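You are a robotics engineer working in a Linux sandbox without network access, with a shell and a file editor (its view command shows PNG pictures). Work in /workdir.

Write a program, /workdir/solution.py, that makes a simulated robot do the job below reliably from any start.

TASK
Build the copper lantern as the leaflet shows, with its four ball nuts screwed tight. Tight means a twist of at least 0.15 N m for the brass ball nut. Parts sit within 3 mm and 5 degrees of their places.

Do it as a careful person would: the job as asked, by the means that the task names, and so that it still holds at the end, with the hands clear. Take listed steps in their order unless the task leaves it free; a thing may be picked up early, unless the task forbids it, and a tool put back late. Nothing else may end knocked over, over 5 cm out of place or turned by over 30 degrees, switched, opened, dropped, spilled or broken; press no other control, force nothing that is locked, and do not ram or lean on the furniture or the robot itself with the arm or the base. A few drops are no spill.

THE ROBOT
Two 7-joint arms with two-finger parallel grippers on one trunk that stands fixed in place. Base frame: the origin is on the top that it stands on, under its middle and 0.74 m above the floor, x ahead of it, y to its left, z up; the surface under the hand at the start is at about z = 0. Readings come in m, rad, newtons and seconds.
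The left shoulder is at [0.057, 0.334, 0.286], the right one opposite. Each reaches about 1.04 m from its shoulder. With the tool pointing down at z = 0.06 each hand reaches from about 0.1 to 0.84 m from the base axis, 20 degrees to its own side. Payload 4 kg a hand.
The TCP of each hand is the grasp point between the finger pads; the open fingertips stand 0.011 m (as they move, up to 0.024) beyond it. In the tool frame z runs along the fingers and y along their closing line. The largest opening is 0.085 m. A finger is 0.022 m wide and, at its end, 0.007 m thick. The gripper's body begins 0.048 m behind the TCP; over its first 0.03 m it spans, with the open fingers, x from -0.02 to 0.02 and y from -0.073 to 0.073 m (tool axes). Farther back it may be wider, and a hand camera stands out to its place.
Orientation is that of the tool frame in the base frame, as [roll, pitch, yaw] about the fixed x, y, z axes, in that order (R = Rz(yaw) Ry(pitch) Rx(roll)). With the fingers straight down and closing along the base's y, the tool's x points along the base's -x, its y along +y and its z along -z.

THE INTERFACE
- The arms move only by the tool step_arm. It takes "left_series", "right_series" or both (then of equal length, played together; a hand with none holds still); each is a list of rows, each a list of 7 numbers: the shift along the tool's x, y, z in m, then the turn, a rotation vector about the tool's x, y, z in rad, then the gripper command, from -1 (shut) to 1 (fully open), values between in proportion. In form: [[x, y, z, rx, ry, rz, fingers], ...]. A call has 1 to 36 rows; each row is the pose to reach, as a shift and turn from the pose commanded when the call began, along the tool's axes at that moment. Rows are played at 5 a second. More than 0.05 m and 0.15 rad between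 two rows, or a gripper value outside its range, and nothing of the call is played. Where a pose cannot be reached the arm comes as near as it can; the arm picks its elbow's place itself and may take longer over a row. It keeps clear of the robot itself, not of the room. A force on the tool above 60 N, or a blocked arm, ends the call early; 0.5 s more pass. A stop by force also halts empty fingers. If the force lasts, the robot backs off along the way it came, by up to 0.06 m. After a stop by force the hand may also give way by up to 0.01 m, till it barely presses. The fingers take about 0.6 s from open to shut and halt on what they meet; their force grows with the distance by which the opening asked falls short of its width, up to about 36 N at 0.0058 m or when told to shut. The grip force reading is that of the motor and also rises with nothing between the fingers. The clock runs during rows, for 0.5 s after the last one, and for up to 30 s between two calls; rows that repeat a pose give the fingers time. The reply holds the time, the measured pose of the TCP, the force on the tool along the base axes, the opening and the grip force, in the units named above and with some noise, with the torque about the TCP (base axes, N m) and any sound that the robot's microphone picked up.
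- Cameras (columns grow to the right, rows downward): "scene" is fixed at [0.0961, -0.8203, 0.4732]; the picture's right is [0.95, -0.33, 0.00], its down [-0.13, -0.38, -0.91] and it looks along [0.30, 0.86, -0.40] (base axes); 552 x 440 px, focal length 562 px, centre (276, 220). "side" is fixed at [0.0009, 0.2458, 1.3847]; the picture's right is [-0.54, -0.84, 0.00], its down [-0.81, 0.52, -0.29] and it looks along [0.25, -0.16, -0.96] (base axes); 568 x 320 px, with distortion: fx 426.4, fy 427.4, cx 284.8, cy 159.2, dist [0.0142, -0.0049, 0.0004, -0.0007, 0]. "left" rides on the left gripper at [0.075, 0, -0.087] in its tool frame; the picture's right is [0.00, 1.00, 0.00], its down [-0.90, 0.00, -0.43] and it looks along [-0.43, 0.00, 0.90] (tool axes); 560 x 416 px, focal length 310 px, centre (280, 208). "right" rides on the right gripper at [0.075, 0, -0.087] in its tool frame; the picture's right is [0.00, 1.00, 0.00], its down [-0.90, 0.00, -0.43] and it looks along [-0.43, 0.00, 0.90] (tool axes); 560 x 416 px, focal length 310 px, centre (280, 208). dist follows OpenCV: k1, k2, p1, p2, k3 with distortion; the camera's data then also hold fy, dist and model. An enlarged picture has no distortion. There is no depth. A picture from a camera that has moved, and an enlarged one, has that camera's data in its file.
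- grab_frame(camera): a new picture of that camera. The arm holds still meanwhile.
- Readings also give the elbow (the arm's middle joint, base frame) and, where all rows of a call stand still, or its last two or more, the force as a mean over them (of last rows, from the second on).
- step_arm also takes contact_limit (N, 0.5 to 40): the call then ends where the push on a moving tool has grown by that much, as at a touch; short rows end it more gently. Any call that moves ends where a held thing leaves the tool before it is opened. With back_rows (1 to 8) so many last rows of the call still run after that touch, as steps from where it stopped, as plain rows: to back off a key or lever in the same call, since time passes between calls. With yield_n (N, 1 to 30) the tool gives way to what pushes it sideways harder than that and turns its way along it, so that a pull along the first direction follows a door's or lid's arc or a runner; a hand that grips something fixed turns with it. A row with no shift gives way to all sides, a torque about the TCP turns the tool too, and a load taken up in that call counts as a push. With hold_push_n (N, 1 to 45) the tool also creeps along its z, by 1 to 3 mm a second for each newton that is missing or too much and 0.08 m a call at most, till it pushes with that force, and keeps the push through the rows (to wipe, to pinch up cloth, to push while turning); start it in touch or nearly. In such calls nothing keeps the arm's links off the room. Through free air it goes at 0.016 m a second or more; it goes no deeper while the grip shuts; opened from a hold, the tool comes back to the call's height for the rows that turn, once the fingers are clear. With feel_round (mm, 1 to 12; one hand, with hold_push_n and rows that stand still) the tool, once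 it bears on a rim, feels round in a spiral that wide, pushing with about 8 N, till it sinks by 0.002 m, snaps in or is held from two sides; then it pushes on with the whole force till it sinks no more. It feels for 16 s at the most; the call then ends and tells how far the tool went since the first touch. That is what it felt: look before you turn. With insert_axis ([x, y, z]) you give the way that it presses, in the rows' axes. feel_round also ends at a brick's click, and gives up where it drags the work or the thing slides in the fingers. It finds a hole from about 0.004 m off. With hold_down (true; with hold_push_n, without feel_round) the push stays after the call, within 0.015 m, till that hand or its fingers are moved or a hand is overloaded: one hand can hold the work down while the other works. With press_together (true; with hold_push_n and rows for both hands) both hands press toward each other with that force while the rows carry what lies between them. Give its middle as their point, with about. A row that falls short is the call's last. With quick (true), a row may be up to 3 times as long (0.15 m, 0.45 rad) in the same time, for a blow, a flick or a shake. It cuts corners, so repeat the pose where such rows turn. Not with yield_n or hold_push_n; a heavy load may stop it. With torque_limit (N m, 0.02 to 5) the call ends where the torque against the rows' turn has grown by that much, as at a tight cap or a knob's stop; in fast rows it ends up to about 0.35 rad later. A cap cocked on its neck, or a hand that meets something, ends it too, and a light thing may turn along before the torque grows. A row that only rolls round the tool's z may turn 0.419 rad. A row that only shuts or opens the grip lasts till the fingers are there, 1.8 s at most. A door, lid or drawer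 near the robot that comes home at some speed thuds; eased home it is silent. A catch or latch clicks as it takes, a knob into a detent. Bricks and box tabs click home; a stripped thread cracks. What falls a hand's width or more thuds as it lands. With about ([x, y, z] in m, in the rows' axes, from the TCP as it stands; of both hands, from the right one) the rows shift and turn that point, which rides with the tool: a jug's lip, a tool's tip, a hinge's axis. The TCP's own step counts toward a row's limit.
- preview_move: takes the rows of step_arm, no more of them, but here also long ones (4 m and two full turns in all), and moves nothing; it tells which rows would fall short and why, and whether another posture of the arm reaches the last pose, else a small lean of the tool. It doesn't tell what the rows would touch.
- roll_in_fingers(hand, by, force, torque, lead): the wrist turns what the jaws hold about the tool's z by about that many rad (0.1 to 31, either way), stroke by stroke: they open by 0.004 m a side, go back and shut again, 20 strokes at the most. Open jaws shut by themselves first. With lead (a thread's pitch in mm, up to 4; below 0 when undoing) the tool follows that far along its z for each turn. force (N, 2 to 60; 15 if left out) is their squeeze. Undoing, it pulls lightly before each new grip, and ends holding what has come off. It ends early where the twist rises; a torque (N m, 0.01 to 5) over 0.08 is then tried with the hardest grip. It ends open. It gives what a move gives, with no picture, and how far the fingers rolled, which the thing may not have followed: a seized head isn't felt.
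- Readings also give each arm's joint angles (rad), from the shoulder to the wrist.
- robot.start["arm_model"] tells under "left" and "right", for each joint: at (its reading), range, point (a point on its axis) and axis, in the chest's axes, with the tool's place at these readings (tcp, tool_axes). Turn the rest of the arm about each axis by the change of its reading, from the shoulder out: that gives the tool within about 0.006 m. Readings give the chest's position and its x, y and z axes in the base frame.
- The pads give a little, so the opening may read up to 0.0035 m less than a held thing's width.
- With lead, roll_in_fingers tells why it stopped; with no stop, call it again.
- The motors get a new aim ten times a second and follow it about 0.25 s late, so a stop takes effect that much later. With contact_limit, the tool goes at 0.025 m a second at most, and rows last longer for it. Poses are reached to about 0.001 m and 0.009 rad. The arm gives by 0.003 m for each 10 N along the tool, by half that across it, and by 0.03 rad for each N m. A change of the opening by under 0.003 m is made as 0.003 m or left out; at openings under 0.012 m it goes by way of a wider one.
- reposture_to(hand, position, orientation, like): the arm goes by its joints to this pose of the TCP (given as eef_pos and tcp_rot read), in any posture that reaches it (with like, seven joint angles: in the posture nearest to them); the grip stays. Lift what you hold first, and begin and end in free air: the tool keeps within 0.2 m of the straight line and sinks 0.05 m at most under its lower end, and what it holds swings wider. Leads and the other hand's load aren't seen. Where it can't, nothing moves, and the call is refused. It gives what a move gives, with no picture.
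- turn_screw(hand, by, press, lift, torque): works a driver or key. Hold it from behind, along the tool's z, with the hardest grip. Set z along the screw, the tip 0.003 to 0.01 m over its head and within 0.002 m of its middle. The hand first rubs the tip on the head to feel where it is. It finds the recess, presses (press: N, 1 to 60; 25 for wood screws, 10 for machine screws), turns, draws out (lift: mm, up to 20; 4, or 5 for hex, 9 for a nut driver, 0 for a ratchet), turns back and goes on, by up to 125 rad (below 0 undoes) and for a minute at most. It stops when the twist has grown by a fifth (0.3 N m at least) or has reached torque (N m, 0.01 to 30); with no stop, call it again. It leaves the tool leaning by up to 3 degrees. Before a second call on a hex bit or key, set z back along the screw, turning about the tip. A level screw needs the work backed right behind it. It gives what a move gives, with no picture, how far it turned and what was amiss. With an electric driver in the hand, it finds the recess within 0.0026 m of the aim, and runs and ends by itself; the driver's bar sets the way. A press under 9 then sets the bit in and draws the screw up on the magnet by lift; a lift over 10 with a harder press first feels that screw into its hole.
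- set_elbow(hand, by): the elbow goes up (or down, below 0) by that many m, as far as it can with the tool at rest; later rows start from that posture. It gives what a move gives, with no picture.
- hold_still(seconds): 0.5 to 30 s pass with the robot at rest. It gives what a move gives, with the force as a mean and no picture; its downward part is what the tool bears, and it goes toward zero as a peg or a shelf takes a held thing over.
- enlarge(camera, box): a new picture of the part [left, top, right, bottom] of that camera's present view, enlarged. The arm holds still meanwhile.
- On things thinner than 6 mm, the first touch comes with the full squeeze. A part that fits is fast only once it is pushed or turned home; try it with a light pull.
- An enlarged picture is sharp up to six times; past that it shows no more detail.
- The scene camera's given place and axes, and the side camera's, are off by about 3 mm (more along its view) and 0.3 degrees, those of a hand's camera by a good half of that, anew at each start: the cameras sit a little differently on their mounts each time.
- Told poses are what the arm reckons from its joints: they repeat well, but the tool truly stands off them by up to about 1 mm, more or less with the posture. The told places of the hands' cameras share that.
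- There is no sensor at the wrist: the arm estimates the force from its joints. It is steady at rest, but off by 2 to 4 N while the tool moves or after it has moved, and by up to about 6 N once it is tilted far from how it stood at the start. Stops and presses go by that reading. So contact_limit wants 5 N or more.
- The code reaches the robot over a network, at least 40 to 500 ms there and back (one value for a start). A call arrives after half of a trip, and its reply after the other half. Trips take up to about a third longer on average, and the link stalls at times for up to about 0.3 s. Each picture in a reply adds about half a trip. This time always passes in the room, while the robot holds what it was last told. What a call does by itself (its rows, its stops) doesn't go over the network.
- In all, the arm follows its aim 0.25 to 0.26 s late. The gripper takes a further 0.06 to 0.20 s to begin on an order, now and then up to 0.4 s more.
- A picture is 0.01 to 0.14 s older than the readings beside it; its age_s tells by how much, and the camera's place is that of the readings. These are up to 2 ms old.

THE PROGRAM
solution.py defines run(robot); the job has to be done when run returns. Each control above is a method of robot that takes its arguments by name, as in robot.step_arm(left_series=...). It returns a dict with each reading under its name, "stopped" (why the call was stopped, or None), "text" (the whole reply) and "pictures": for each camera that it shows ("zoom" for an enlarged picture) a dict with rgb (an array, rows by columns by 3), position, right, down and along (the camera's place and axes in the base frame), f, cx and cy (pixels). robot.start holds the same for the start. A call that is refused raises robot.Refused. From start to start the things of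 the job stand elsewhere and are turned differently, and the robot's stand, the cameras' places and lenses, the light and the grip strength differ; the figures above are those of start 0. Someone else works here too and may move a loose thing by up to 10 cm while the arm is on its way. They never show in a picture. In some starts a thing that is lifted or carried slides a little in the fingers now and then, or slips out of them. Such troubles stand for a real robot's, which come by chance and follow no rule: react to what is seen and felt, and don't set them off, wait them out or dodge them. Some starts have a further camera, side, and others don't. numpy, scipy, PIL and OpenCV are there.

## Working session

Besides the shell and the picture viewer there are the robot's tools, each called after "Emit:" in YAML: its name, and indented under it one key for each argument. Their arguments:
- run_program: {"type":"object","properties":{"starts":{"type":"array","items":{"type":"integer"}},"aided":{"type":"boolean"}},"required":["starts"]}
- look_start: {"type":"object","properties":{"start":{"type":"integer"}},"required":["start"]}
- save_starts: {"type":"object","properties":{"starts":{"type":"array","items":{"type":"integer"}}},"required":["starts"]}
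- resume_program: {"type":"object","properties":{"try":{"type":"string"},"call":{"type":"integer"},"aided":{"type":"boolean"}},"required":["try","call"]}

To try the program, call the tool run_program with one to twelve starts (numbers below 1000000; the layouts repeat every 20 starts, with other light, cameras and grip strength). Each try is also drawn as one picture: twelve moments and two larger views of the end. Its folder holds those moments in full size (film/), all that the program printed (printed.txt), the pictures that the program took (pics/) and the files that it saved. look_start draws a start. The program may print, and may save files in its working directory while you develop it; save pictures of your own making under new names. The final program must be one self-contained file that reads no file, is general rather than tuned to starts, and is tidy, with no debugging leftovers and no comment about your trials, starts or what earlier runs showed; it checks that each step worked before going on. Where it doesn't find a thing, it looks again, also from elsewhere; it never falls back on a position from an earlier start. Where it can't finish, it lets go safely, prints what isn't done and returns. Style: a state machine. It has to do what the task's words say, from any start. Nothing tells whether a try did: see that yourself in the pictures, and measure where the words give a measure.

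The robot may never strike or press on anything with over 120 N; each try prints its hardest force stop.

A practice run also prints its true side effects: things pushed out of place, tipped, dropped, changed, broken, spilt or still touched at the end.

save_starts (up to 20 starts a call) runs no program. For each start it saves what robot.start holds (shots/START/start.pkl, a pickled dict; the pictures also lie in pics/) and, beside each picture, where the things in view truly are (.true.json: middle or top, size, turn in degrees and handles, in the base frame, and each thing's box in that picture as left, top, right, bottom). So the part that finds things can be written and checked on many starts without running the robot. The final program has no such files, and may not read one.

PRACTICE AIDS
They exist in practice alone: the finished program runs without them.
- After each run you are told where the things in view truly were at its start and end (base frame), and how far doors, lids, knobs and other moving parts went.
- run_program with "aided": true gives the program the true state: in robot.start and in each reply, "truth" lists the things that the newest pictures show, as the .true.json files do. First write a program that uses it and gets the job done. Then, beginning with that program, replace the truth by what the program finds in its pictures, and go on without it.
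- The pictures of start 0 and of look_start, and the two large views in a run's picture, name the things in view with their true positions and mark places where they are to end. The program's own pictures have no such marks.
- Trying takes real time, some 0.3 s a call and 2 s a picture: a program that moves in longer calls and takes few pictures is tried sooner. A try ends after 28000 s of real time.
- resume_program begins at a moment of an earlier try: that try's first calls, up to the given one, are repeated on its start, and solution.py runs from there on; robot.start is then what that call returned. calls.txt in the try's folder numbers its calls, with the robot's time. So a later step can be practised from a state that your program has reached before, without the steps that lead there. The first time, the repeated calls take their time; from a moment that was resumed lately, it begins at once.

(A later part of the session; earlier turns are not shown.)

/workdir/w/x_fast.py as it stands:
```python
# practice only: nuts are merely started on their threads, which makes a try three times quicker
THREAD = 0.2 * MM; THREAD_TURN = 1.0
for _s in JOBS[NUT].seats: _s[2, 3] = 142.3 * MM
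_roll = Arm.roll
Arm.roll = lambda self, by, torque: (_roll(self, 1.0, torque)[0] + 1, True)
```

```bash
cd /workdir; cat src/c_vision.py
```

```text
# ---------------------------------------------------------------- vision

def camera_pose(picture):
    axes = np.column_stack([picture[k] for k in ("right", "down", "along")])
    return pose(picture["position"], Rotation.from_matrix(axes).as_rotvec())


class Lens:
    """One hand camera: its told mount, and the mounting error and colour cast found for it."""

    def __init__(self, picture, tool):
        self.mount = inv(tool) @ camera_pose(picture)
        self.f, self.size = picture["f"], np.array(picture["rgb"].shape[1::-1])
        self.error = np.eye(4)
        self.table_colours = []


class View:
    """One picture of a hand camera, with the hand's pose at that moment."""

    def __init__(self, picture, lens, tool, opening):
        self.lens, self.rgb, self.tool = lens, picture["rgb"], tool
        self.f, self.centre = picture["f"], np.array([picture["cx"], picture["cy"]]) - 0.5
        self.size = np.array(self.rgb.shape[1::-1])
        self.smooth = cv2.GaussianBlur(self.rgb.astype(np.float32), (0, 0), 0.8)
        self.fields = {}
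        self.clear = np.zeros(self.rgb.shape[:2], np.uint8)
        self.clear[3:-3, 3:-3] = 1
        for solid in finger_solids(opening):
            corners = apply(inv(lens.mount @ lens.error), solid.corners)
            corners = corners[:, None] + np.array([(1, 1, 0), (1, -1, 0), (-1, 1, 0), (-1, -1, 0)]) * 2 * MM
            outline = cv2.convexHull(self.pixels(corners).reshape(-1, 2).astype(np.int32))
            cv2.fillConvexPoly(self.clear, outline, 0)

    @property
    def camera(self):
        return self.tool @ self.lens.mount @ self.lens.error

    def pixels(self, seen):
        """Pixels of points that are given in the camera's frame."""
        return seen[..., :2] / np.maximum(seen[..., 2:], 0.01) * self.f + self.centre

    def project(self, points):
        return self.pixels(apply(inv(self.camera), points))

    def scale(self, point):
        """Pixels per metre at a point."""
        return self.f / max(apply(inv(self.camera), point)[2], 0.03)

    def sample(self, layer, pixels):
        index = np.clip((pixels + 0.5).astype(np.int32), 0, self.size - 1)
        return layer[index[..., 1], index[..., 0]]

    def shows(self, pixels):
        return self.sample(self.clear, pixels) > 0

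    def tints(self):
        """Red, blue and lightness of each pixel, against the table's own."""
        red, green, blue = np.log(self.smooth + 4).transpose(2, 0, 1)
        tints = np.dstack([red - green, blue - green, green])
        greenish = (tints[..., 0] < 0.03) & (tints[..., 1] < 0) & (green > 4) & (self.clear > 0)
        if greenish.mean() > 0.2:
            self.lens.table_colours.append(np.median(tints[greenish], axis=0))
        if not self.lens.table_colours:
            return tints - np.median(tints[self.clear > 0], axis=0)
        return tints - np.median(self.lens.table_colours, axis=0)

    def colour(self, name):
        if name not in self.fields:
            red, blue, light = self.tints.transpose(2, 0, 1)
            glint = (light > 0.4) & (red > 0.05) | (self.smooth[..., :2].min(axis=2) > 240)
            table = (np.abs(red) < 0.08) & (np.abs(blue) < 0.09) & (light > -1.2) & (light < 0.45)
            self.fields[name] = {
                "table": table,
                "any": ~table,
                "white": (light > 0.3) & (red < 0.2) & (blue > -0.07),
                "walnut": (red > 0.2) & (blue > -0.3) & (light < 0.4),
                "copper": (red > 0.3) | glint,
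                "brass": (blue < -0.25) & (red < 0.5) | glint,
                "metal": (red > 0.3) | (blue < -0.3) | glint}[name]
        return self.fields[name]

    def edge_field(self, blur):
        """Edge direction as a complex number of twice its angle, spread over `blur` pixels."""
        blur = round(max(blur, 0.7) * 2) / 2
        if blur not in self.fields:
            dx, dy = (cv2.Sobel(self.smooth, cv2.CV_32F, *d, scale=1 / 8) for d in ((1, 0), (0, 1)))
            power = (dx * dx + dy * dy).sum(axis=2)
            field = np.dstack([(dx * dx - dy * dy).sum(axis=2), 2 * (dx * dy).sum(axis=2)]) / (power + 30)[..., None]
            field = cv2.GaussianBlur(field, (0, 0), blur) * self.clear[..., None] * np.hypot(1, blur / 1.5)
            self.fields[blur] = field[..., 0] + 1j * field[..., 1]
        return self.fields[blur]

    def trace(self, edges, poses):
        """Pixels, unit normals and camera-frame points of model edges, for a stack of poses."""
        seen = inv(self.camera) @ poses
        points = edges[:, :3] @ seen[:, :3, :3].transpose(0, 2, 1) + seen[:, None, :3, 3]
        tangents = edges[:, 3:6] @ seen[:, :3, :3].transpose(0, 2, 1)
        rounded = edges[:, 6] != 0
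        if rounded.any():
            centre, axis, radius = points[:, rounded], tangents[:, rounded], edges[rounded, 6:]
            across = centre - axis * (centre * axis).sum(axis=-1, keepdims=True)
            sine = np.minimum(np.abs(radius) / np.maximum(norm(across), 1e-6)[..., None], 1)
            points[:, rounded] += (radius * np.sqrt(1 - sine ** 2) * unit(np.cross(axis, centre))
                                   - np.abs(radius) * sine * unit(across))
        along = unit(tangents[..., :2] * points[..., 2:] - points[..., :2] * tangents[..., 2:])
        return self.pixels(points), along[..., ::-1] * (1, -1), points

    def unhidden(self, points, bodies):
        """Which camera-frame points show; bodies are (solids, pose, margin)."""
        shown = self.shows(self.pixels(points))
        for solids, T, margin in bodies:
            to_body = inv(T) @ self.camera
            for solid in solids:
                shown[shown] = ~solid.hides(to_body[:3, 3], apply(to_body, points[shown]), margin)
        return shown

    def faint(self):
        """The change per pixel below which an edge is lost in the picture's grain."""
        return 1.0 + 2.5 * np.percentile(norm(np.diff(self.smooth[::4], axis=1)), 35)

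    def nearest_edges(self, pixels, normals, reach):
        """Distance in pixels along each normal to the likeliest edge, and how clear that is (0 to 1)."""
        steps = np.arange(-np.ceil(reach) - 1.5, np.ceil(reach) + 1.6, 0.5)
        profiles = []
        for aside in (-1.5, 0, 1.5):
            at = (pixels + normals[:, ::-1] * (aside, -aside))[:, None] + normals[:, None] * steps[:, None]
            profiles.append(cv2.remap(self.smooth, at.astype(np.float32), None, cv2.INTER_CUBIC,
                                      borderMode=cv2.BORDER_REPLICATE))
        profile, askew = sum(profiles) / 3, norm(profiles[2] - profiles[0])[:, 2:-2] / 3
        slope = norm(profile[:, 2:] - profile[:, :-2])
        before, here, after, steps = slope[:, :-2], slope[:, 1:-1], slope[:, 2:], steps[2:-2]
        power = ((here > before) & (here >= after)) * np.maximum(here ** 2 - 2 * askew ** 2, 0)
        clarity = power ** 2 / (power ** 2 + self.faint ** 4)
        best = np.arange(len(pixels)), (clarity * power ** 0.25 * np.exp(-(steps / reach) ** 2 * 1.5)).argmax(axis=1)
        bend = np.minimum(before[best] - 2 * here[best] + after[best], -1e-6)
        return steps[best[1]] + np.clip(0.25 * (before[best] - after[best]) / bend, -0.5, 0.5), clarity[best]


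class Match:
    """A fitted pose, the share of its visible edges that the pictures confirm, and their number."""

    def __init__(self, T, share, count):
        self.T, self.share, self.count = pose(T[:3, 3], turn_of(T)), share, count


def own_body(shape, T):
    return shape.solids, T, -0.4 * MM


def visible_edges(view, shape, edges, T, others):
    return edges[view.unhidden(view.trace(edges, T[None])[2][0], [own_body(shape, T)] + others)]


def edge_scores(view, edges, poses, blur):
    """How well a picture's edges bear out each pose."""
    field = view.edge_field(blur * view.scale(poses[len(poses) // 2, :3, 3]))
    scores = []
    for part in np.array_split(poses, len(poses) * len(edges) // 200000 + 1):
        pixels, normals, _ = view.trace(edges, part)
        shown = view.shows(pixels).mean(axis=1)
        agree = (view.sample(field, pixels) * (normals[..., 0] - 1j * normals[..., 1]) ** 2).real
        scores.append(agree.mean(axis=1) / np.maximum(shown, 0.6))
    return np.concatenate(scores)


def moved_about(pivot, moves, T):
    """T after each move (shift and turn, in the axes of the pivot)."""
    steps = np.tile(np.eye(4), (len(moves), 1, 1))
    steps[:, :3, :3] = Rotation.from_rotvec(moves[:, 3:]).as_matrix()
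    steps[:, :3, 3] = moves[:, :3]
    return pivot @ steps @ (inv(pivot) @ T)


def fit(shape, start, views, doubt, others=(), pivot=None, first=None, reach=2 * MM, edges=None):
    """Pulls the model's edges onto the pictures' edges.

    `start` is the expected pose and `doubt` its uncertainty (three shifts, three turns) about
    `pivot`. The search begins at the move `first` from there and looks `reach` far.
    """
    pivot = start if pivot is None else pivot
    edges = shape.edges if edges is None else edges
    move = np.zeros(6) if first is None else np.array(first, float)
    probes, doubt = np.vstack([np.zeros(6), np.eye(6) * 1e-5]), np.array(doubt, float)
    for turn, width in enumerate((reach, reach * 0.7, reach * 0.4, 0.6 * MM, 0.5 * MM, 0.5 * MM)):
        T = moved_about(pivot, move[None], start)[0]
        if turn in (0, 3):
            shown = [(view, visible_edges(view, shape, edges, T, list(others))) for view in views]
            shown = [(view, rows) for view, rows in shown if len(rows) > 5]
            if not shown:
                return Match(T, 0.0, 0)
        slopes, misses, noise, spread, found = [], [], [], [], []
        for view, rows in shown:
            pixels, normals, points = view.trace(rows, moved_about(pivot, move + probes, start))
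            scale = view.f / np.maximum(points[0, :, 2], 0.03)
            miss, hit = view.nearest_edges(pixels[0], normals[0], max(width * np.median(scale), 2.0))
            slopes.append(((pixels[1:] - pixels[0]) * normals[0]).sum(axis=2).T / 1e-5)
            misses.append(miss)
            found.append(hit)
            noise.append(0.3 + 0.1 * MM * scale)
            spread.append(np.maximum(0.4 * width * scale, noise[-1]))
        slopes, misses, noise, spread, found = map(np.concatenate, (slopes, misses, noise, spread, found))
        step = np.zeros(6)
        for _ in range(4):
            weights = found / (1 + ((misses - slopes @ step) / spread) ** 2) / noise ** 2 * min(1, 40 / len(misses))
            step = np.linalg.solve((slopes.T * weights) @ slopes + np.diag(doubt ** -2.0),
                                   (slopes.T * weights) @ misses - move / doubt ** 2)
        move += step
    confirmed = found * (np.abs(misses - slopes @ step) < 2.2 * noise)
    return Match(moved_about(pivot, move[None], start)[0], confirmed.mean(), len(confirmed))


def peaks(points, scores, spacing, count):
    """Indices of the best scores whose points lie at least `spacing` apart."""
    scores, chosen = scores.copy(), []
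    while len(chosen) < count and len(scores) and scores.max() > -np.inf:
        chosen.append(scores.argmax())
        scores[norm(points - points[chosen[-1]]) < spacing] = -np.inf
    return chosen


def locate(shape, start, views, spans, doubt, others=(), pivot=None, step=1.0 * MM, edges=None):
    """Searches a grid of moves within `spans` of a pose, and fits the most promising ones."""
    pivot = start if pivot is None else pivot
    edges = shape.edges if edges is None else edges
    lever = norm(apply(start, edges[:, :3]) - pivot[:3, 3]).max()
    steps = np.array([step] * 3 + [1.5 * step / lever] * 3)
    counts = np.round(np.array(spans) / steps).astype(int)
    grid = np.stack(np.meshgrid(*(np.arange(-n, n + 1) for n in counts)), axis=-1).reshape(-1, 6)
    poses, scores = moved_about(pivot, grid * steps, start), np.zeros(len(grid))
    for view in views:
        rows = visible_edges(view, shape, edges, start, list(others))
        if len(rows) > 5:
            scores += edge_scores(view, rows[::len(rows) // 120 + 1], poses, 0.6 * step) * len(rows)
    matches = [fit(shape, start, views, doubt, others, pivot, grid[k] * steps, 1.3 * step, edges)
               for k in peaks(grid, scores, 1.9, 4)]
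    return max(matches, key=lambda m: m.share * np.sqrt(m.count))


def resting_doubt(shape):
    """Uncertainty of a thing that stands on something level."""
    return [0.02, 0.02, 0.5 * MM, 0.02 if shape is PANE else 0.002, 0.002, 0.3 if shape.period else 1e-6]


def best_two(values):
    """Mean of the two best values over the views (rows)."""
    return np.sort(values, axis=0)[-2:].mean(axis=0)


def colour_share(view, shape, T, others=()):
    """Share of the shape's spots that have its colour; 0 where they don't show."""
    spots = apply(inv(view.camera) @ T, shape.spots)
    shown = view.unhidden(spots, list(others))
    if shown.mean() < 0.5:
        return 0.0
    return view.sample(view.colour(shape.colour), view.pixels(spots[shown])).mean()


def confirm(shape, poses, views, others=()):
    """Fits the shape at those poses where two views show its colour."""
    matches = []
    for T in poses:
        good = sorted((v for v in views if colour_share(v, shape, T, others) > 0.5), key=lambda v: apart(v.camera, T))
        if len(good) >= 2:
            matches.append(fit(shape, T, good[:3], resting_doubt(shape), others, reach=3 * MM))
    return matches


def distinct(matches, count):
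    """The best matches that lie apart from each other, best first."""
    places = np.array([m.T[:3, 3] for m in matches])
    return [matches[k] for k in peaks(places, np.array([m.share for m in matches]), 0.02, count)]


def detect(shape, views, places, others=(), count=1):
    """Looks for upright things of a shape with their feet at the given places; the best come first."""
    votes = []
    for view in views:
        pixels = view.project(places[:, None] + shape.spots)
        votes.append((view.sample(view.colour(shape.colour), pixels) & view.shows(pixels)).mean(axis=1))
    places = places[best_two(votes) > 0.7]
    yaws = np.arange(0, shape.period, 4.5 * MM / shape.radius) if shape.period else [0]
    in_view = [view.shows(view.project(places + UP * shape.bold[0, 2])) for view in views]

    def scores_at(yaw):
        poses, scores = np.tile(upright(yaw=yaw), (len(places), 1, 1)), np.zeros((len(views), len(places)))
        poses[:, :3, 3] = places
        for view, shown, row in zip(views, in_view, scores):
            if shown.any():
                row[shown] = edge_scores(view, shape.bold, poses[shown], 1.5 * MM)
        return best_two(scores)

    scores = np.array([scores_at(yaw) for yaw in yaws])
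    proposals = [upright(*places[k], yaws[scores[:, k].argmax()])
                 for k in peaks(places, scores.max(axis=0), 0.012, 3 * count + 5)]
    return distinct(confirm(shape, proposals, views, others), count + 3)


def coloured_places(shape, views, places, others):
    """The places at which two views show the shape's colour clear of the others, and hardly any the bare table."""
    bare, coloured = np.zeros((2, len(places)))
    for view in views:
        spots = apply(inv(view.camera), places[:, None] + shape.spots)
        pixels = view.pixels(spots)
        bare += (view.sample(view.colour("table"), pixels) & view.shows(pixels)).mean(axis=1)
        hits = view.sample(view.colour(shape.colour), pixels)
        hits[hits] = view.unhidden(spots[hits], others)
        coloured += hits.mean(axis=1)
    return places[(bare < 1.2) & (coloured > 1.3)]


def wick_votes(views, T):
    """How many views of a tea light's top show the dark spot of a wick there, less those that do not."""
    spots, votes = apply(T, np.mgrid[-4:4:20j, -4:4:20j, 19:19:1j].reshape(3, -1).T * MM), 0
    for view in views:
        if unit(view.camera[:3, 3] - spots[0]) @ T[:3, 2] > 0.2:
            lightness = view.sample(view.smooth[..., 1], view.project(spots))
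            votes += 1 if lightness.min() < 0.85 * np.median(lightness) else -1
    return votes


def examine(shape, guess, views, others):
    """Finds from close pictures in which posture a part lies near the guess, and its exact pose."""
    doubt, matches = [0.02, 0.02, 8 * MM, 0.1, 0.2, 0.3], []
    for posture in POSTURES[shape]:
        toppled, turn = posture is not shape, bool(posture.period)
        if posture.radius < 0.04:
            yaws, lift, spans, step = np.pi / 4, 0, (6 * MM, 6 * MM, 4 * MM, 0, 0, 0.4 * turn), 2 * MM
        else:
            yaws, lift, spans, step = np.pi, 8 * MM, (9 * MM, 9 * MM, 15 * MM, 0, 0.45 * toppled, 0.15), 3 * MM
        for yaw in np.arange(0, posture.period or 0.1, yaws):
            match = locate(posture, guess @ upright(z=lift, yaw=yaw), views, spans, doubt, others, step=step)
            matches.append((match.share * (match.count > (300 if toppled else 100)), match, posture))
    share, rough, posture = max(matches, key=lambda entry: entry[0])
    spans = (8 * MM, 2 * MM, 6 * MM, 0.15, 0.15, 0)
    best = max(rough, locate(posture, rough.T, views, spans, doubt, others, step=2 * MM),
               key=lambda match: match.share * np.sqrt(match.count))
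    T = best.T @ posture.part
    if shape is TEA_LIGHT:
        T = max(T, T @ pose(2 * shape.middle, (0, np.pi, 0)), key=functools.partial(wick_votes, views))
    return Match(T, best.share * (share > 0), best.count)


def calibrate(lens, views, T):
    """Finds a camera's mounting error from views of the base under several headings."""
    marks = np.array([(x, y, z) for x, y in RODS for z in (25, 145)]) * MM
    for spans, doubt in (((6 * MM, 6 * MM, 0, 0, 0, 0.04), 0.02), ((0,) * 6, 0.01)):
        matches = [locate(BASE, T, [view], spans, [0.01, 0.01, 0.004, doubt, doubt, 0.1], step=1.5 * MM)
                   for view in views]
        seen = [(view, view.project(apply(m.T, marks))) for view, m in zip(views, matches) if m.share > 0.5]
        if len(seen) < 3:
            raise Trouble("the base did not show well enough to check the camera")

        def misses(x):
            lens.error = pose(x[:3], x[3:6])
            points = apply(T @ pose(x[6:9], x[9:]), marks)
            sizes = [(view.project(points) - pixels).ravel() / view.scale(T[:3, 3]) for view, pixels in seen]
            return np.r_[np.concatenate(sizes) / (0.4 * MM), x[:3] / (2 * MM), x[3:6] / 0.004,
                         (x[8] + T[2, 3]) / (0.2 * MM), x[9:11] / 0.002]

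        x = least_squares(misses, np.zeros(12), x_scale=1e-3, loss="soft_l1").x
        if np.median(np.abs(misses(x))) > 1.5:
            lens.error = np.eye(4)
            raise Trouble("the views of the base disagree")
        T = upright(*apply(T, x[6:9])[:2], 0, yaw_of(T) + x[11])
    return T
```

```bash
cd /workdir; ls runs | tail -15; ls runs/023_start84; cat runs/023_start84/printed.txt | cut -c1-200 | head -120; cat w/x_fall.py; cat w/mk.sh
```

```text
022_start81
022_start82
022_start83
023_start84
023_start85
023_start86
023_start87
023_start88
023_start89
023_start90
023_start91
023_start92
023_start93
023_start94
023_start95
calls.txt
ck
film
film.png
log.txt
pics
printed.txt
rec.pkl
solution.py
LIFT: right arm: stopped in row 13 (right hand): the held thing left the tool; the commanded pose is now the measured one
CARRY: FORCED drop
CARRY: FORCED drop
CARRY: FORCED drop
CHOOSE: neither arm can move the ball nut
TAKE_UP: the hand met something on its way down
TAKE_UP: the hand met something on its way down
# practice only: a part is dropped on purpose during its carry; the try ends once that kind is fitted
exec(open('/workdir/w/x_fast.py').read())
_SHAPES = [NUT, POST, NUT, HOLDER, NUT, POST, POST, ROOF, NUT, TEA_LIGHT, POST, POST]
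_carry, _ST = Builder.carry, {'drops': 0}
def _c(self):
    plan, arm = self.plan, self.plan.arm
    if plan.thing.shape is _ST['shape'] and not _ST['fell'] and _ST['drops'] < 3 and plan.seat is not None:
        rng = _ST['rng']; path = arm.way(arm.aim, viewpoint(self.goal(), plan.grip))[:30]
        k = rng.integers(0, max(1, int(len(path) * .5))); path = path[:k + 4]; path += path[-1:] * 4; rows = arm.rows(path)
        for r in rows[k:]: r[6] = min(1, 2 * (plan.job.width + .02) / WIDEST - 1)
        arm.read(self.robot.step_arm(**{arm.side + '_series': rows})); arm.aim = arm.at; arm.grip(plan.job.squeeze); _ST['drops'] += 1
        raise Trouble('FORCED drop')
    return _carry(self)
_take = Builder.take_up
def _t(self):
    _ST['fell'] = True; p = self.plan
    _log('  take', p.arm.side, 'cost %.1f w %.0f' % (p.cost, p.job.width * 1e3), 'leans %.0f %.0f' % tuple(np.degrees([lean_of(p.thing.T @ p.grip), lean_of(p.goal @ p.grip)])), 'tilts %.0f %.0f' % tuple(np.degrees([tilt_of(p.thing.T), tilt_of(p.goal)])), p.goal[:3, 3] * 1e3)
    return _take(self)
Builder.carry, Builder.take_up = _c, _t
def _experiment(b, state, rec):
    import os
    s = int(os.getcwd().split('start')[-1].split('_')[0].split('/')[0]) if 'start' in os.getcwd() else int(abs(rec.start['left_eef_pos'][0] * 1e4 + rec.start['right_eef_pos'][1] * 1e6))
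    shape = _SHAPES[s % 12]; _ST.update(shape=shape, fell=False, rng=np.random.default_rng(s)); _log('TEST', shape.name, os.getcwd())
    job = JOBS[shape]
    World.next_job = lambda self: job
    _loose = World.loose
    World.loose = lambda self, sh: [t for t in _loose(self, sh) if all(apart(t.T, o) > .004 for o in _ST.get('others', []))]
    _sus = World.suspects
    World.suspects = lambda self, sh, v: [T for T in _sus(self, sh, v) if all(apart(T, o) > .008 for o in _ST.get('others', []))]
    def done(b, st):
        p = b.plan
        if st is State.CARRY and 'others' not in _ST: _ST['others'] = [t.T for t in b.world.all_of(shape) if t is not p.thing]
        if st is State.INSERT and p.seat is not None: _log('END fell', _ST['fell'], 'held tilt %.1f' % np.degrees(tilt_of(p.thing.T))); p.arm.look(); return True
        if b.surveys > 7 or b.setbacks > 14: _log('TOO LONG'); return True
    _drive(b, state, rec, until=done)
#!/bin/bash
# mk.sh [final | run call [extra.py]]
cd /workdir
if [ "$1" = final ]; then cat src/[a-z]_*.py | grep -v '^ *_log(' > solution.py
else cat src/[a-z]_*.py w/harness.py > solution.py
  [ -n "$2" ] && echo "_RESUME=('$1',$2)" >> solution.py
  [ -n "$3" ] && cat $3 >> solution.py
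fi
python3 -m py_compile solution.py && rm -rf __pycache__
```

```bash
cd /workdir; cat runs/023_start84/log.txt | cut -c1-190 | head -120; cat w/harness.py; cat w/tr.py; cat w/x_fast.py
```

```text
TEST ball nut /workdir/runs/023_start84
#0 t=0 SURVEY
  #28 fit lantern base 0.00/0 d [0. 0. 0.] [ 0.  0. -0.]
  #28 fit lantern base 0.00/0 d [0. 0. 0.] [ 0. -0. -0.]
  #28 fit lantern base 0.90/470 d [-0.35 -1.03  0.12] [-0.19  0.17 -0.1 ]
  #36 locate lantern base 0.88/465 d [ 1.07 -0.68  0.01] [0.32 0.9  1.94]
  #36 locate lantern base 0.91/464 d [-0.51 -1.56  0.01] [-1.5  -1.21  2.97]
  #36 locate lantern base 0.97/459 d [-1.61 -0.54 -0.06] [ 0.05 -0.21  3.01]
  #36 locate lantern base 0.96/454 d [-0.39  1.   -0.03] [-0.51 -0.46  2.1 ]
  #36 locate lantern base 0.88/466 d [-0.   -0.03  0.03] [ 0.62  0.86 -0.69]
  #36 locate lantern base 0.90/467 d [-0.1   0.14  0.03] [-0.9  -0.75  0.49]
  #36 locate lantern base 0.97/459 d [ 0.   -0.17 -0.05] [ 0.53 -0.18  0.46]
  #36 locate lantern base 0.95/454 d [ 0.04  0.06 -0.03] [-0.27 -0.43 -0.38]
  #46 locate lantern base 0.91/455 d [ 0.73 -1.23 -0.04] [ 0.22  1.22 -2.59]
  #46 locate lantern base 0.95/467 d [-1.12 -1.12  0.11] [-2.96 -1.91 -3.78]
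  #46 locate lantern base 0.93/465 d [-0.71 -3.17  0.07] [ 1.42 -1.86 -2.57]
  #46 locate lantern base 0.96/466 d [ 0.85 -3.16  0.31] [ 2.93 -0.75 -3.72]
  #46 locate lantern base 0.91/455 d [ 0.03 -0.16 -0.14] [-0.32  1.92  0.5 ]
  #46 locate lantern base 0.95/467 d [-0.14  0.25  0.  ] [-3.4  -1.3  -0.56]
  #46 locate lantern base 0.93/465 d [ 0.12 -0.05 -0.03] [ 0.86 -1.21  0.55]
  #46 locate lantern base 0.96/466 d [-0.03 -0.03  0.21] [ 2.35 -0.1  -0.54]
  #46 locate pane rack 0.90/174 d [-1.57  0.25 -0.61] [ 0.15  0.32 -9.13]
  #46 locate pane rack 0.49/174 d [ 4.24 -0.36 -0.12] [  0.14  -0.17 -11.22]
  #46 locate pane rack 0.50/174 d [ 3.88 -0.36 -0.13] [  0.15  -0.18 -11.03]
  #46 locate pane rack 0.90/174 d [-1.94  0.25 -0.61] [ 0.14  0.32 -9.16]
  #46 locate pane rack 0.90/174 d [-1.58  1.06 -0.61] [  0.17   0.38 -20.57]
  #46 locate pane rack 0.49/174 d [ 4.18 -0.08 -0.11] [  0.16  -0.15 -22.46]
  #46 locate pane rack 0.33/185 d [-0.23 -1.31 -0.12] [  0.18   0.05 -25.42]
  #46 locate pane rack 0.34/185 d [ 0.21 -1.3  -0.12] [  0.18   0.05 -25.44]
  #46 locate pane rack 0.49/174 d [ 4.63 -0.07 -0.11] [  0.16  -0.15 -22.62]
  #46 locate pane rack 0.90/174 d [-1.14  1.08 -0.61] [  0.16   0.37 -20.38]
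  #46 locate pane rack 0.49/174 d [ 3.82  0.49 -0.11] [ 0.11 -0.28  0.67]
  #46 locate pane rack 0.90/174 d [-1.94  0.52 -0.62] [0.13 0.25 2.64]
  #46 fit pane 0.73/403 d [-1.26 -0.47  0.35] [ -0.04 -14.2   -2.72]
  #46 fit pane 0.79/397 d [-1.11  0.62  0.33] [ -1.2  -11.92   3.74]
  #46 fit pane 0.83/400 d [ 1.98 -0.51  0.26] [ 0.84 19.89 -4.56]
  #46 fit pane 0.68/394 d [ 1.13 -1.09  0.32] [ 0.63 11.51 -2.05]
  #46 locate post rack 0.21/195 d [-0.15 -0.57 -0.01] [  0.06  -0.23 -16.68]
  #46 locate post rack 0.12/200 d [-3.88 -2.8  -0.04] [ 0.03 -0.07 -1.19]
  #46 locate post rack 0.13/172 d [-0.57 -2.43  0.02] [  0.     0.09 -16.81]
  #46 locate post rack 0.33/169 d [-4.04 -0.58  0.11] [ 0.08  0.07 10.72]
  #46 locate post rack 0.43/184 d [-0.74 -0.59  0.14] [ 0.12 -0.06  4.52]
  #46 locate post rack 0.84/184 d [ 0.56 -0.7  -0.08] [ 0.26 -0.94  6.05]
  #46 locate post rack 0.22/194 d [ 1.3  -2.54 -0.02] [ 0.02 -0.48 20.64]
  #46 locate post rack 0.83/184 d [ 0.92  0.16 -0.07] [ 0.28 -0.89 -3.9 ]
  #46 locate post rack 0.12/202 d [ 4.32 -5.41  0.01] [-0.05 -0.31 46.35]
  #46 locate post rack 0.22/194 d [ 0.62 -1.5  -0.04] [ 0.06 -0.28 -7.85]
  #46 locate post rack 0.83/184 d [ 1.14 -0.19 -0.07] [ 0.29 -0.84 -8.8 ]
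  #46 locate post rack 0.41/197 d [5.31 1.1  0.02] [ 0.12 -0.05 -9.21]
  #46 fit post 0.65/533 d [-0.75 -0.44  0.12] [0.17 0.13 0.  ]
  #46 fit post 0.53/528 d [-0.59 -1.4  -0.15] [ 0.15 -0.05  0.  ]
  #46 fit post 0.65/534 d [-0.78  0.48  0.03] [-0.28 -0.12 -0.  ]
  #46 fit post 0.68/534 d [-0.41  0.23 -0.03] [-0.43 -0.02 -0.  ]
#46 t=102 CHOOSE
#48 t=126 APPROACH ball nut right cost 0.0 lean 0  [ 247.89 -113.77    0.01]
  #50 locate ball nut 0.94/152 d [-0.07 -0.38  0.16] [ 0.11 -0.02 -0.  ]
#53 t=141 GRASP
  #54 locate ball nut 0.93/142 d [ 0.09  0.13 -0.05] [ 0.08  0.45 -0.  ]
#55 t=143 LIFT
  #56 step_arm: heard: thud | stopped in row 13 (right hand): the held thing left the tool; the commanded pose is now the measured one
>> LIFT: right arm: stopped in row 13 (right hand): the held thing left the tool; the commanded pose is now the measured one
#56 t=146 RECOVER
#59 t=152 SURVEY
  #79 fit lantern 0.83/1467 d [ 0.71 -0.52 -0.16] [0.19 0.22 2.66]
  #79 fit lantern 0.83/1467 d [-0.23  0.14 -0.18] [ 0.2   0.19 -1.34]
  #79 fit lantern 0.83/1467 d [-0.23  0.14 -0.18] [ 0.2   0.19 -1.34]
  #79 fit lantern 0.83/1467 d [-0.23  0.14 -0.18] [ 0.21  0.2  -1.38]
  #79 fit lantern 0.83/1467 d [-0.23  0.14 -0.18] [ 0.2   0.19 -1.34]
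  #79 fit pane 0.79/342 d [-0.15  0.    0.63] [-0.13 -4.34  3.08]
  #79 fit pane 0.86/316 d [-0.18 -0.07  0.41] [-0.55 -5.53  7.66]
  #79 fit pane 0.78/271 d [ 0.73  0.51 -0.06] [-0.62  2.67 -1.75]
  #79 fit pane 0.85/320 d [ 0.65 -0.04  0.06] [ -0.83   0.61 -13.57]
  #79 fit post 0.72/459 d [ 0.13 -0.46 -0.06] [-0.2   0.54 -0.  ]
  #79 fit post 0.62/462 d [-0.08 -0.53 -0.2 ] [-0.05  0.54 -0.  ]
  #79 fit post 0.64/460 d [ 0.02 -0.64 -0.29] [ 0.15  0.44 -0.  ]
  #79 fit post 0.62/462 d [-0.47 -0.41 -0.08] [-0.43  0.13  0.  ]
#79 t=188 CHOOSE
#80 t=188 APPROACH ball nut right cost 0.0 lean 0  [194.22  84.06   0.28]
  #82 locate ball nut 0.93/152 d [ 0.8  -0.15  0.29] [ 0.   -0.02  0.  ]
#85 t=218 GRASP
  #86 locate ball nut 0.90/142 d [-0.6  -0.02  0.1 ] [ 0.03  0.53 -0.  ]
#88 t=221 LIFT
  #90 fit ball nut 0.95/78 d [-0.    0.01 -0.03] [-0.3   7.31 -0.  ]
  #90 locate ball nut 0.96/78 d [  0.03   0.01 -10.53] [-0.75  9.01 -0.  ]
  #90 fit ball nut 0.94/92 d [ 0.08 -0.01 -0.08] [-0.37  2.4  -0.  ]
#90 t=225 CARRY
  #91 step_arm: heard: thud
>> CARRY: FORCED drop
#92 t=229 RECOVER
#95 t=235 SURVEY
  #116 fit lantern 0.90/998 d [ 0.3   0.18 -0.13] [ 0.11 -0.27 -2.69]
  #116 fit lantern 0.90/998 d [-0.05  0.26 -0.11] [ 0.07 -0.3  -0.36]
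  #116 fit lantern 0.90/998 d [-0.05  0.27 -0.1 ] [ 0.06 -0.29 -0.38]
  #116 fit lantern 0.90/998 d [-0.05  0.26 -0.11] [ 0.07 -0.29 -0.39]
  #116 fit lantern 0.91/998 d [-0.05  0.27 -0.1 ] [ 0.06 -0.3  -0.36]
  #116 fit pane 0.84/349 d [0.24 0.18 0.87] [-0.86 -0.06  2.45]
  #116 fit pane 0.82/343 d [-0.16 -0.54  0.49] [0.56 3.39 1.66]
  #116 fit pane 0.78/349 d [-0.5  -0.37  0.45] [ 0.77 -2.11 -1.72]
  #116 fit pane 0.80/351 d [-1.44 -0.22  0.29] [ 0.62 -9.22 -3.  ]
  #116 fit post 0.58/463 d [-0.53 -0.1   0.18] [-0.14  0.23 -0.  ]
  #116 fit post 0.60/463 d [-0.97 -0.21  0.17] [-0.28 -0.29 -0.  ]
  #116 fit post 0.63/464 d [-0.72  0.12  0.18] [-0.2 -0.  -0. ]
  #116 fit post 0.67/460 d [-0.7   0.14  0.17] [-0.03  0.08 -0.  ]
  #125 locate ball nut 0.93/608 d [0.27 0.63 0.39] [-0.03  4.78 -0.06]
  #125 locate ball nut 0.24/594 d [-4.38 -2.67  6.18] [ -24.07 -124.16 -465.32]
  #125 locate ball nut 0.26/572 d [-2.43  2.32  2.14] [ 37.29  28.01 236.2 ]
  #125 locate ball nut 0.24/588 d [0.54 2.35 1.82] [63.52 -9.6  -9.02]
  #125 locate ball nut 0.25/571 d [1.42 0.97 3.26] [  71.27  -98.   -160.76]
  #125 locate ball nut 0.28/574 d [-1.17  1.67 -0.43] [   4.91   26.56 -428.04]
  #125 locate ball nut 0.26/582 d [0.58 0.31 4.9 ] [ 30.63  22.74 250.78]
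  #125 locate ball nut 0.24/585 d [-1.26 -2.82 -2.75] [  63.09  -10.28 -280.98]
  #125 locate ball nut 0.25/588 d [-2.53 -2.42 -1.2 ] [ 47.35 -62.02 230.2 ]
  #125 locate ball nut 0.45/553 d [0.52 0.38 2.67] [ 37.56 112.49 185.95]
  #125 locate ball nut 0.42/552 d [0.66 1.39 2.43] [  25.33   64.75 -329.35]
  #125 locate ball nut 0.45/555 d [-0.14  1.12  2.52] [ 57.56 -27.5  167.78]
  #125 locate ball nut 0.44/553 d [0.71 0.35 2.47] [  60.04  -41.25 -211.19]
  #125 locate ball nut 0.46/550 d [0.7  1.12 2.76] [-35.06 -56.21 240.31]
  #125 locate ball nut 0.44/557 d [-0.2   0.94  1.51] [-90.57 -66.99   1.7 ]
  #125 locate ball nut 0.41/557 d [0.69 0.17 2.63] [-59.83  30.76 201.58]
  #125 locate ball nut 0.47/553 d [0.45 1.4  2.47] [ -97.09   93.23 -210.12]

# ================= dev harness (never part of the final program)
import pickle as _pk, os as _os, time as _time, traceback as _tb, glob as _glob
np.set_printoptions(precision=2, suppress=True, linewidth=200)
_LOG = []
def _log(*a):
    _LOG.append(' '.join(map(str, a)))
    if _ECHO[0]: print(_LOG[-1])
    else:
        with open('log.txt', 'a') as f: f.write(_LOG[-1] + '\n')
_ECHO = [False]
_SHARED = {k: v for k, v in globals().items() if isinstance(v, Shape)}
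_SHARED.update({'job%d' % i: j for i, j in enumerate(LEAFLET)})
class _P(_pk.Pickler):
    def persistent_id(s, o):
        if isinstance(o, (_Rec, _Replay)): return 'robot'
        if isinstance(o, (Shape, Job)):
            for k, v in _SHARED.items():
                if v is o: return k
        if isinstance(o, State): return 'state:' + o.name
        if isinstance(o, type) and o.__name__ in globals() and globals()[o.__name__] is o: return 'class:' + o.__name__
class _U(_pk.Unpickler):
    def persistent_load(s, k):
        if k.startswith('class:'): return globals()[k[6:]]
        return s.robot if k == 'robot' else State[k[6:]] if k.startswith('state:') else _SHARED[k]
def _load(path, robot):
    u = _U(open(path, 'rb')); u.robot = robot; return u.load()
class _Rec:
    def __init__(s, robot, n=0): s.r, s.n, s.start, s.Refused, s.clock = robot, n, robot.start, robot.Refused, 0; s.save(robot.start, 'start', {})
    def save(s, r, name, kw):
        r = dict(r); r['pictures'] = {k: {**p, 'rgb': cv2.imencode('.png', p['rgb'])[1]} for k, p in (r.get('pictures') or {}).items()}
        with open('rec.pkl', 'ab') as f: _pk.dump((s.n, name, r), f)
    def __getattr__(s, name):
        def call(**kw):
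            s.n += 1
            try: r = getattr(s.r, name)(**kw)
            except s.Refused as e:
                _log('  #%d REFUSED %s %s' % (s.n, name, e)); s.save({'refused': str(e)}, name, kw); raise
            s.clock = r.get('clock', s.clock); s.save(r, name, kw)
            if name in ('roll_in_fingers', 'preview_move', 'set_elbow') or r.get('stopped') or 'sound' in r['text'] or 'heard' in r['text']:
                t = [l for l in r['text'].split('\n') if not l.startswith(('left_', 'right_', 'chest', 'clock', 'left joints', 'right joints'))]
                if t != ['every row is in reach']: _log('  #%d %s: %s' % (s.n, name, ' | '.join(t).replace('; the commanded pose now lies on the row\'s line, as far along as the tool got', '')[:420]))
            return r
        return call
class _Replay:
    class Refused(Exception): pass
    def __init__(s, folder, n=None):
        s.items = {}; f = open(folder + '/rec.pkl', 'rb'); s.clock = 0
        try:
            while True: k, name, r = _pk.load(f); s.items[k] = (name, r)
        except EOFError: pass
        s.n = min(s.items) if n is None else n; s.start = s.get(min(s.items))
    def get(s, k):
        r = dict(s.items[k][1]); r['pictures'] = {c: {**p, 'rgb': cv2.imdecode(p['rgb'], 1)} for c, p in r['pictures'].items()}; return r
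    def __getattr__(s, name):
        def call(**kw):
            k = s.n + 1
            while k in s.items and s.items[k][0] != name and s.items[k][0] in ('step_arm', 'preview_move'): k += 1
            if k not in s.items: raise KeyboardInterrupt('end of record')
            if s.items[k][0] != name: return s.get(max(j for j in s.items if j <= s.n and s.items[j][0] == name))
            s.n = k; r = s.get(k); s.clock = r.get('clock', s.clock)
            if 'refused' in r: raise s.Refused(r['refused'])
            return r
        return call
_DEPTH = [0]; _ROBOT = [None]; _FITS = []
def _watch(fn, quiet=False):
    def g(*a, **k):
        _DEPTH[0] += 1
        try: m = fn(*a, **k)
        finally: _DEPTH[0] -= 1
        if not _DEPTH[0] and not quiet:
            shape, start, views = a[:3]; A = views[0].tool[:3, :3]
            _log('  #%d %s %s %.2f/%d d' % (_ROBOT[0].n, fn.__name__, shape.name, m.share, m.count), A.T @ (m.T - start)[:3, 3] * 1e3, A.T @ start[:3, :3] @ turn_of(inv(start) @ m.T) * 1e3)
            if _ECHO[0]: _FITS.append((_ROBOT[0].n, shape, start, views, m, a, k))
        return m
    return g
fit, locate, detect = _watch(fit), _watch(locate), _watch(detect, True)
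def _drive(builder, state, robot, save=True, until=None):
    _ROBOT[0] = robot
    while state is not State.DONE:
        if save:
            _os.makedirs('ck', exist_ok=True); room = builder.world.room
            if room is not None: builder.world.room = room.astype(np.float16) if state is State.CHOOSE else None
            _P(open('ck/%04d_%s.pkl' % (robot.n, state.name), 'wb')).dump((builder, state)); builder.world.room = room
        p = builder.plan
        _log('#%d t=%.0f %s' % (robot.n, robot.clock, state.name), *([p.job.shape.name, p.arm.side, 'cost %.1f lean %.0f' % (p.cost, np.degrees(lean_of(p.grip))), 'staging' * (p.seat is None), p.thing.T[:3, 3] * 1e3] if state is State.APPROACH else []))
        if until and until(builder, state): return state
        state = builder.step(state)
    return state
def _restore(folder, call, robot):
    files = sorted(_glob.glob(folder + '/ck/%04d_*.pkl' % call), key=_os.path.getmtime); builder, state = _load(files[-1], robot)
    if builder.world.room is None:
        fs = [f for f in sorted(_glob.glob(folder + '/ck/*_CHOOSE.pkl')) if int(_os.path.basename(f)[:4]) <= call]
        if fs: builder.world.room = _load(fs[-1], robot)[0].world.room
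    pass
    return builder, state
_print = print
def print(*a):
    _print(*a)
    if not _ECHO[0]:
        with open('log.txt', 'a') as f: f.write('>> ' + ' '.join(map(str, a)) + '\n')
def run(robot):
    resume = globals().get('_RESUME')
    rec = _Rec(robot, resume[1] if resume else 0)
    builder, state = _restore('/workdir/runs/' + resume[0], resume[1], rec) if resume else (Builder(rec), State.SURVEY)
    try:
        if '_experiment' in globals(): _ROBOT[0] = rec; return _experiment(builder, state, rec)
        _drive(builder, state, rec)
    except Exception:
        _log(_tb.format_exc()); raise
    finally:
        import resource; _log('PEAK %d MB' % (resource.getrusage(0).ru_maxrss // 1000))
exec(open('ev.py').read())
R=_Replay('/workdir/runs/'+sys.argv[1],0); side=sys.argv[4]; a=Arm(R,side)
for k in range(int(sys.argv[2]),int(sys.argv[3])+1):
    n,r=R.items[k]
    if side+'_eef_pos' in r:
        a.read(r); T=a.at
        _print(k,n[:6],np.round(T[:3,3]*1e3).astype(int),'h%.0f l%.0f'%tuple(np.degrees([heading_of(T),lean_of(T)])),'e',np.round(np.array(r[side+'_elbow'])*1e3).astype(int),np.round(a.joints,1),'s%.1f'%a.strain(T),'o%.0f'%(a.opening*1e3),(r['stopped'] or '')[:50])
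    elif 'refused' in r: _print(k,n,'REFUSED')
# practice only: nuts are merely started on their threads, which makes a try three times quicker
THREAD = 0.2 * MM; THREAD_TURN = 1.0
for _s in JOBS[NUT].seats: _s[2, 3] = 142.3 * MM
_roll = Arm.roll
Arm.roll = lambda self, by, torque: (_roll(self, 1.0, torque)[0] + 1, True)
```

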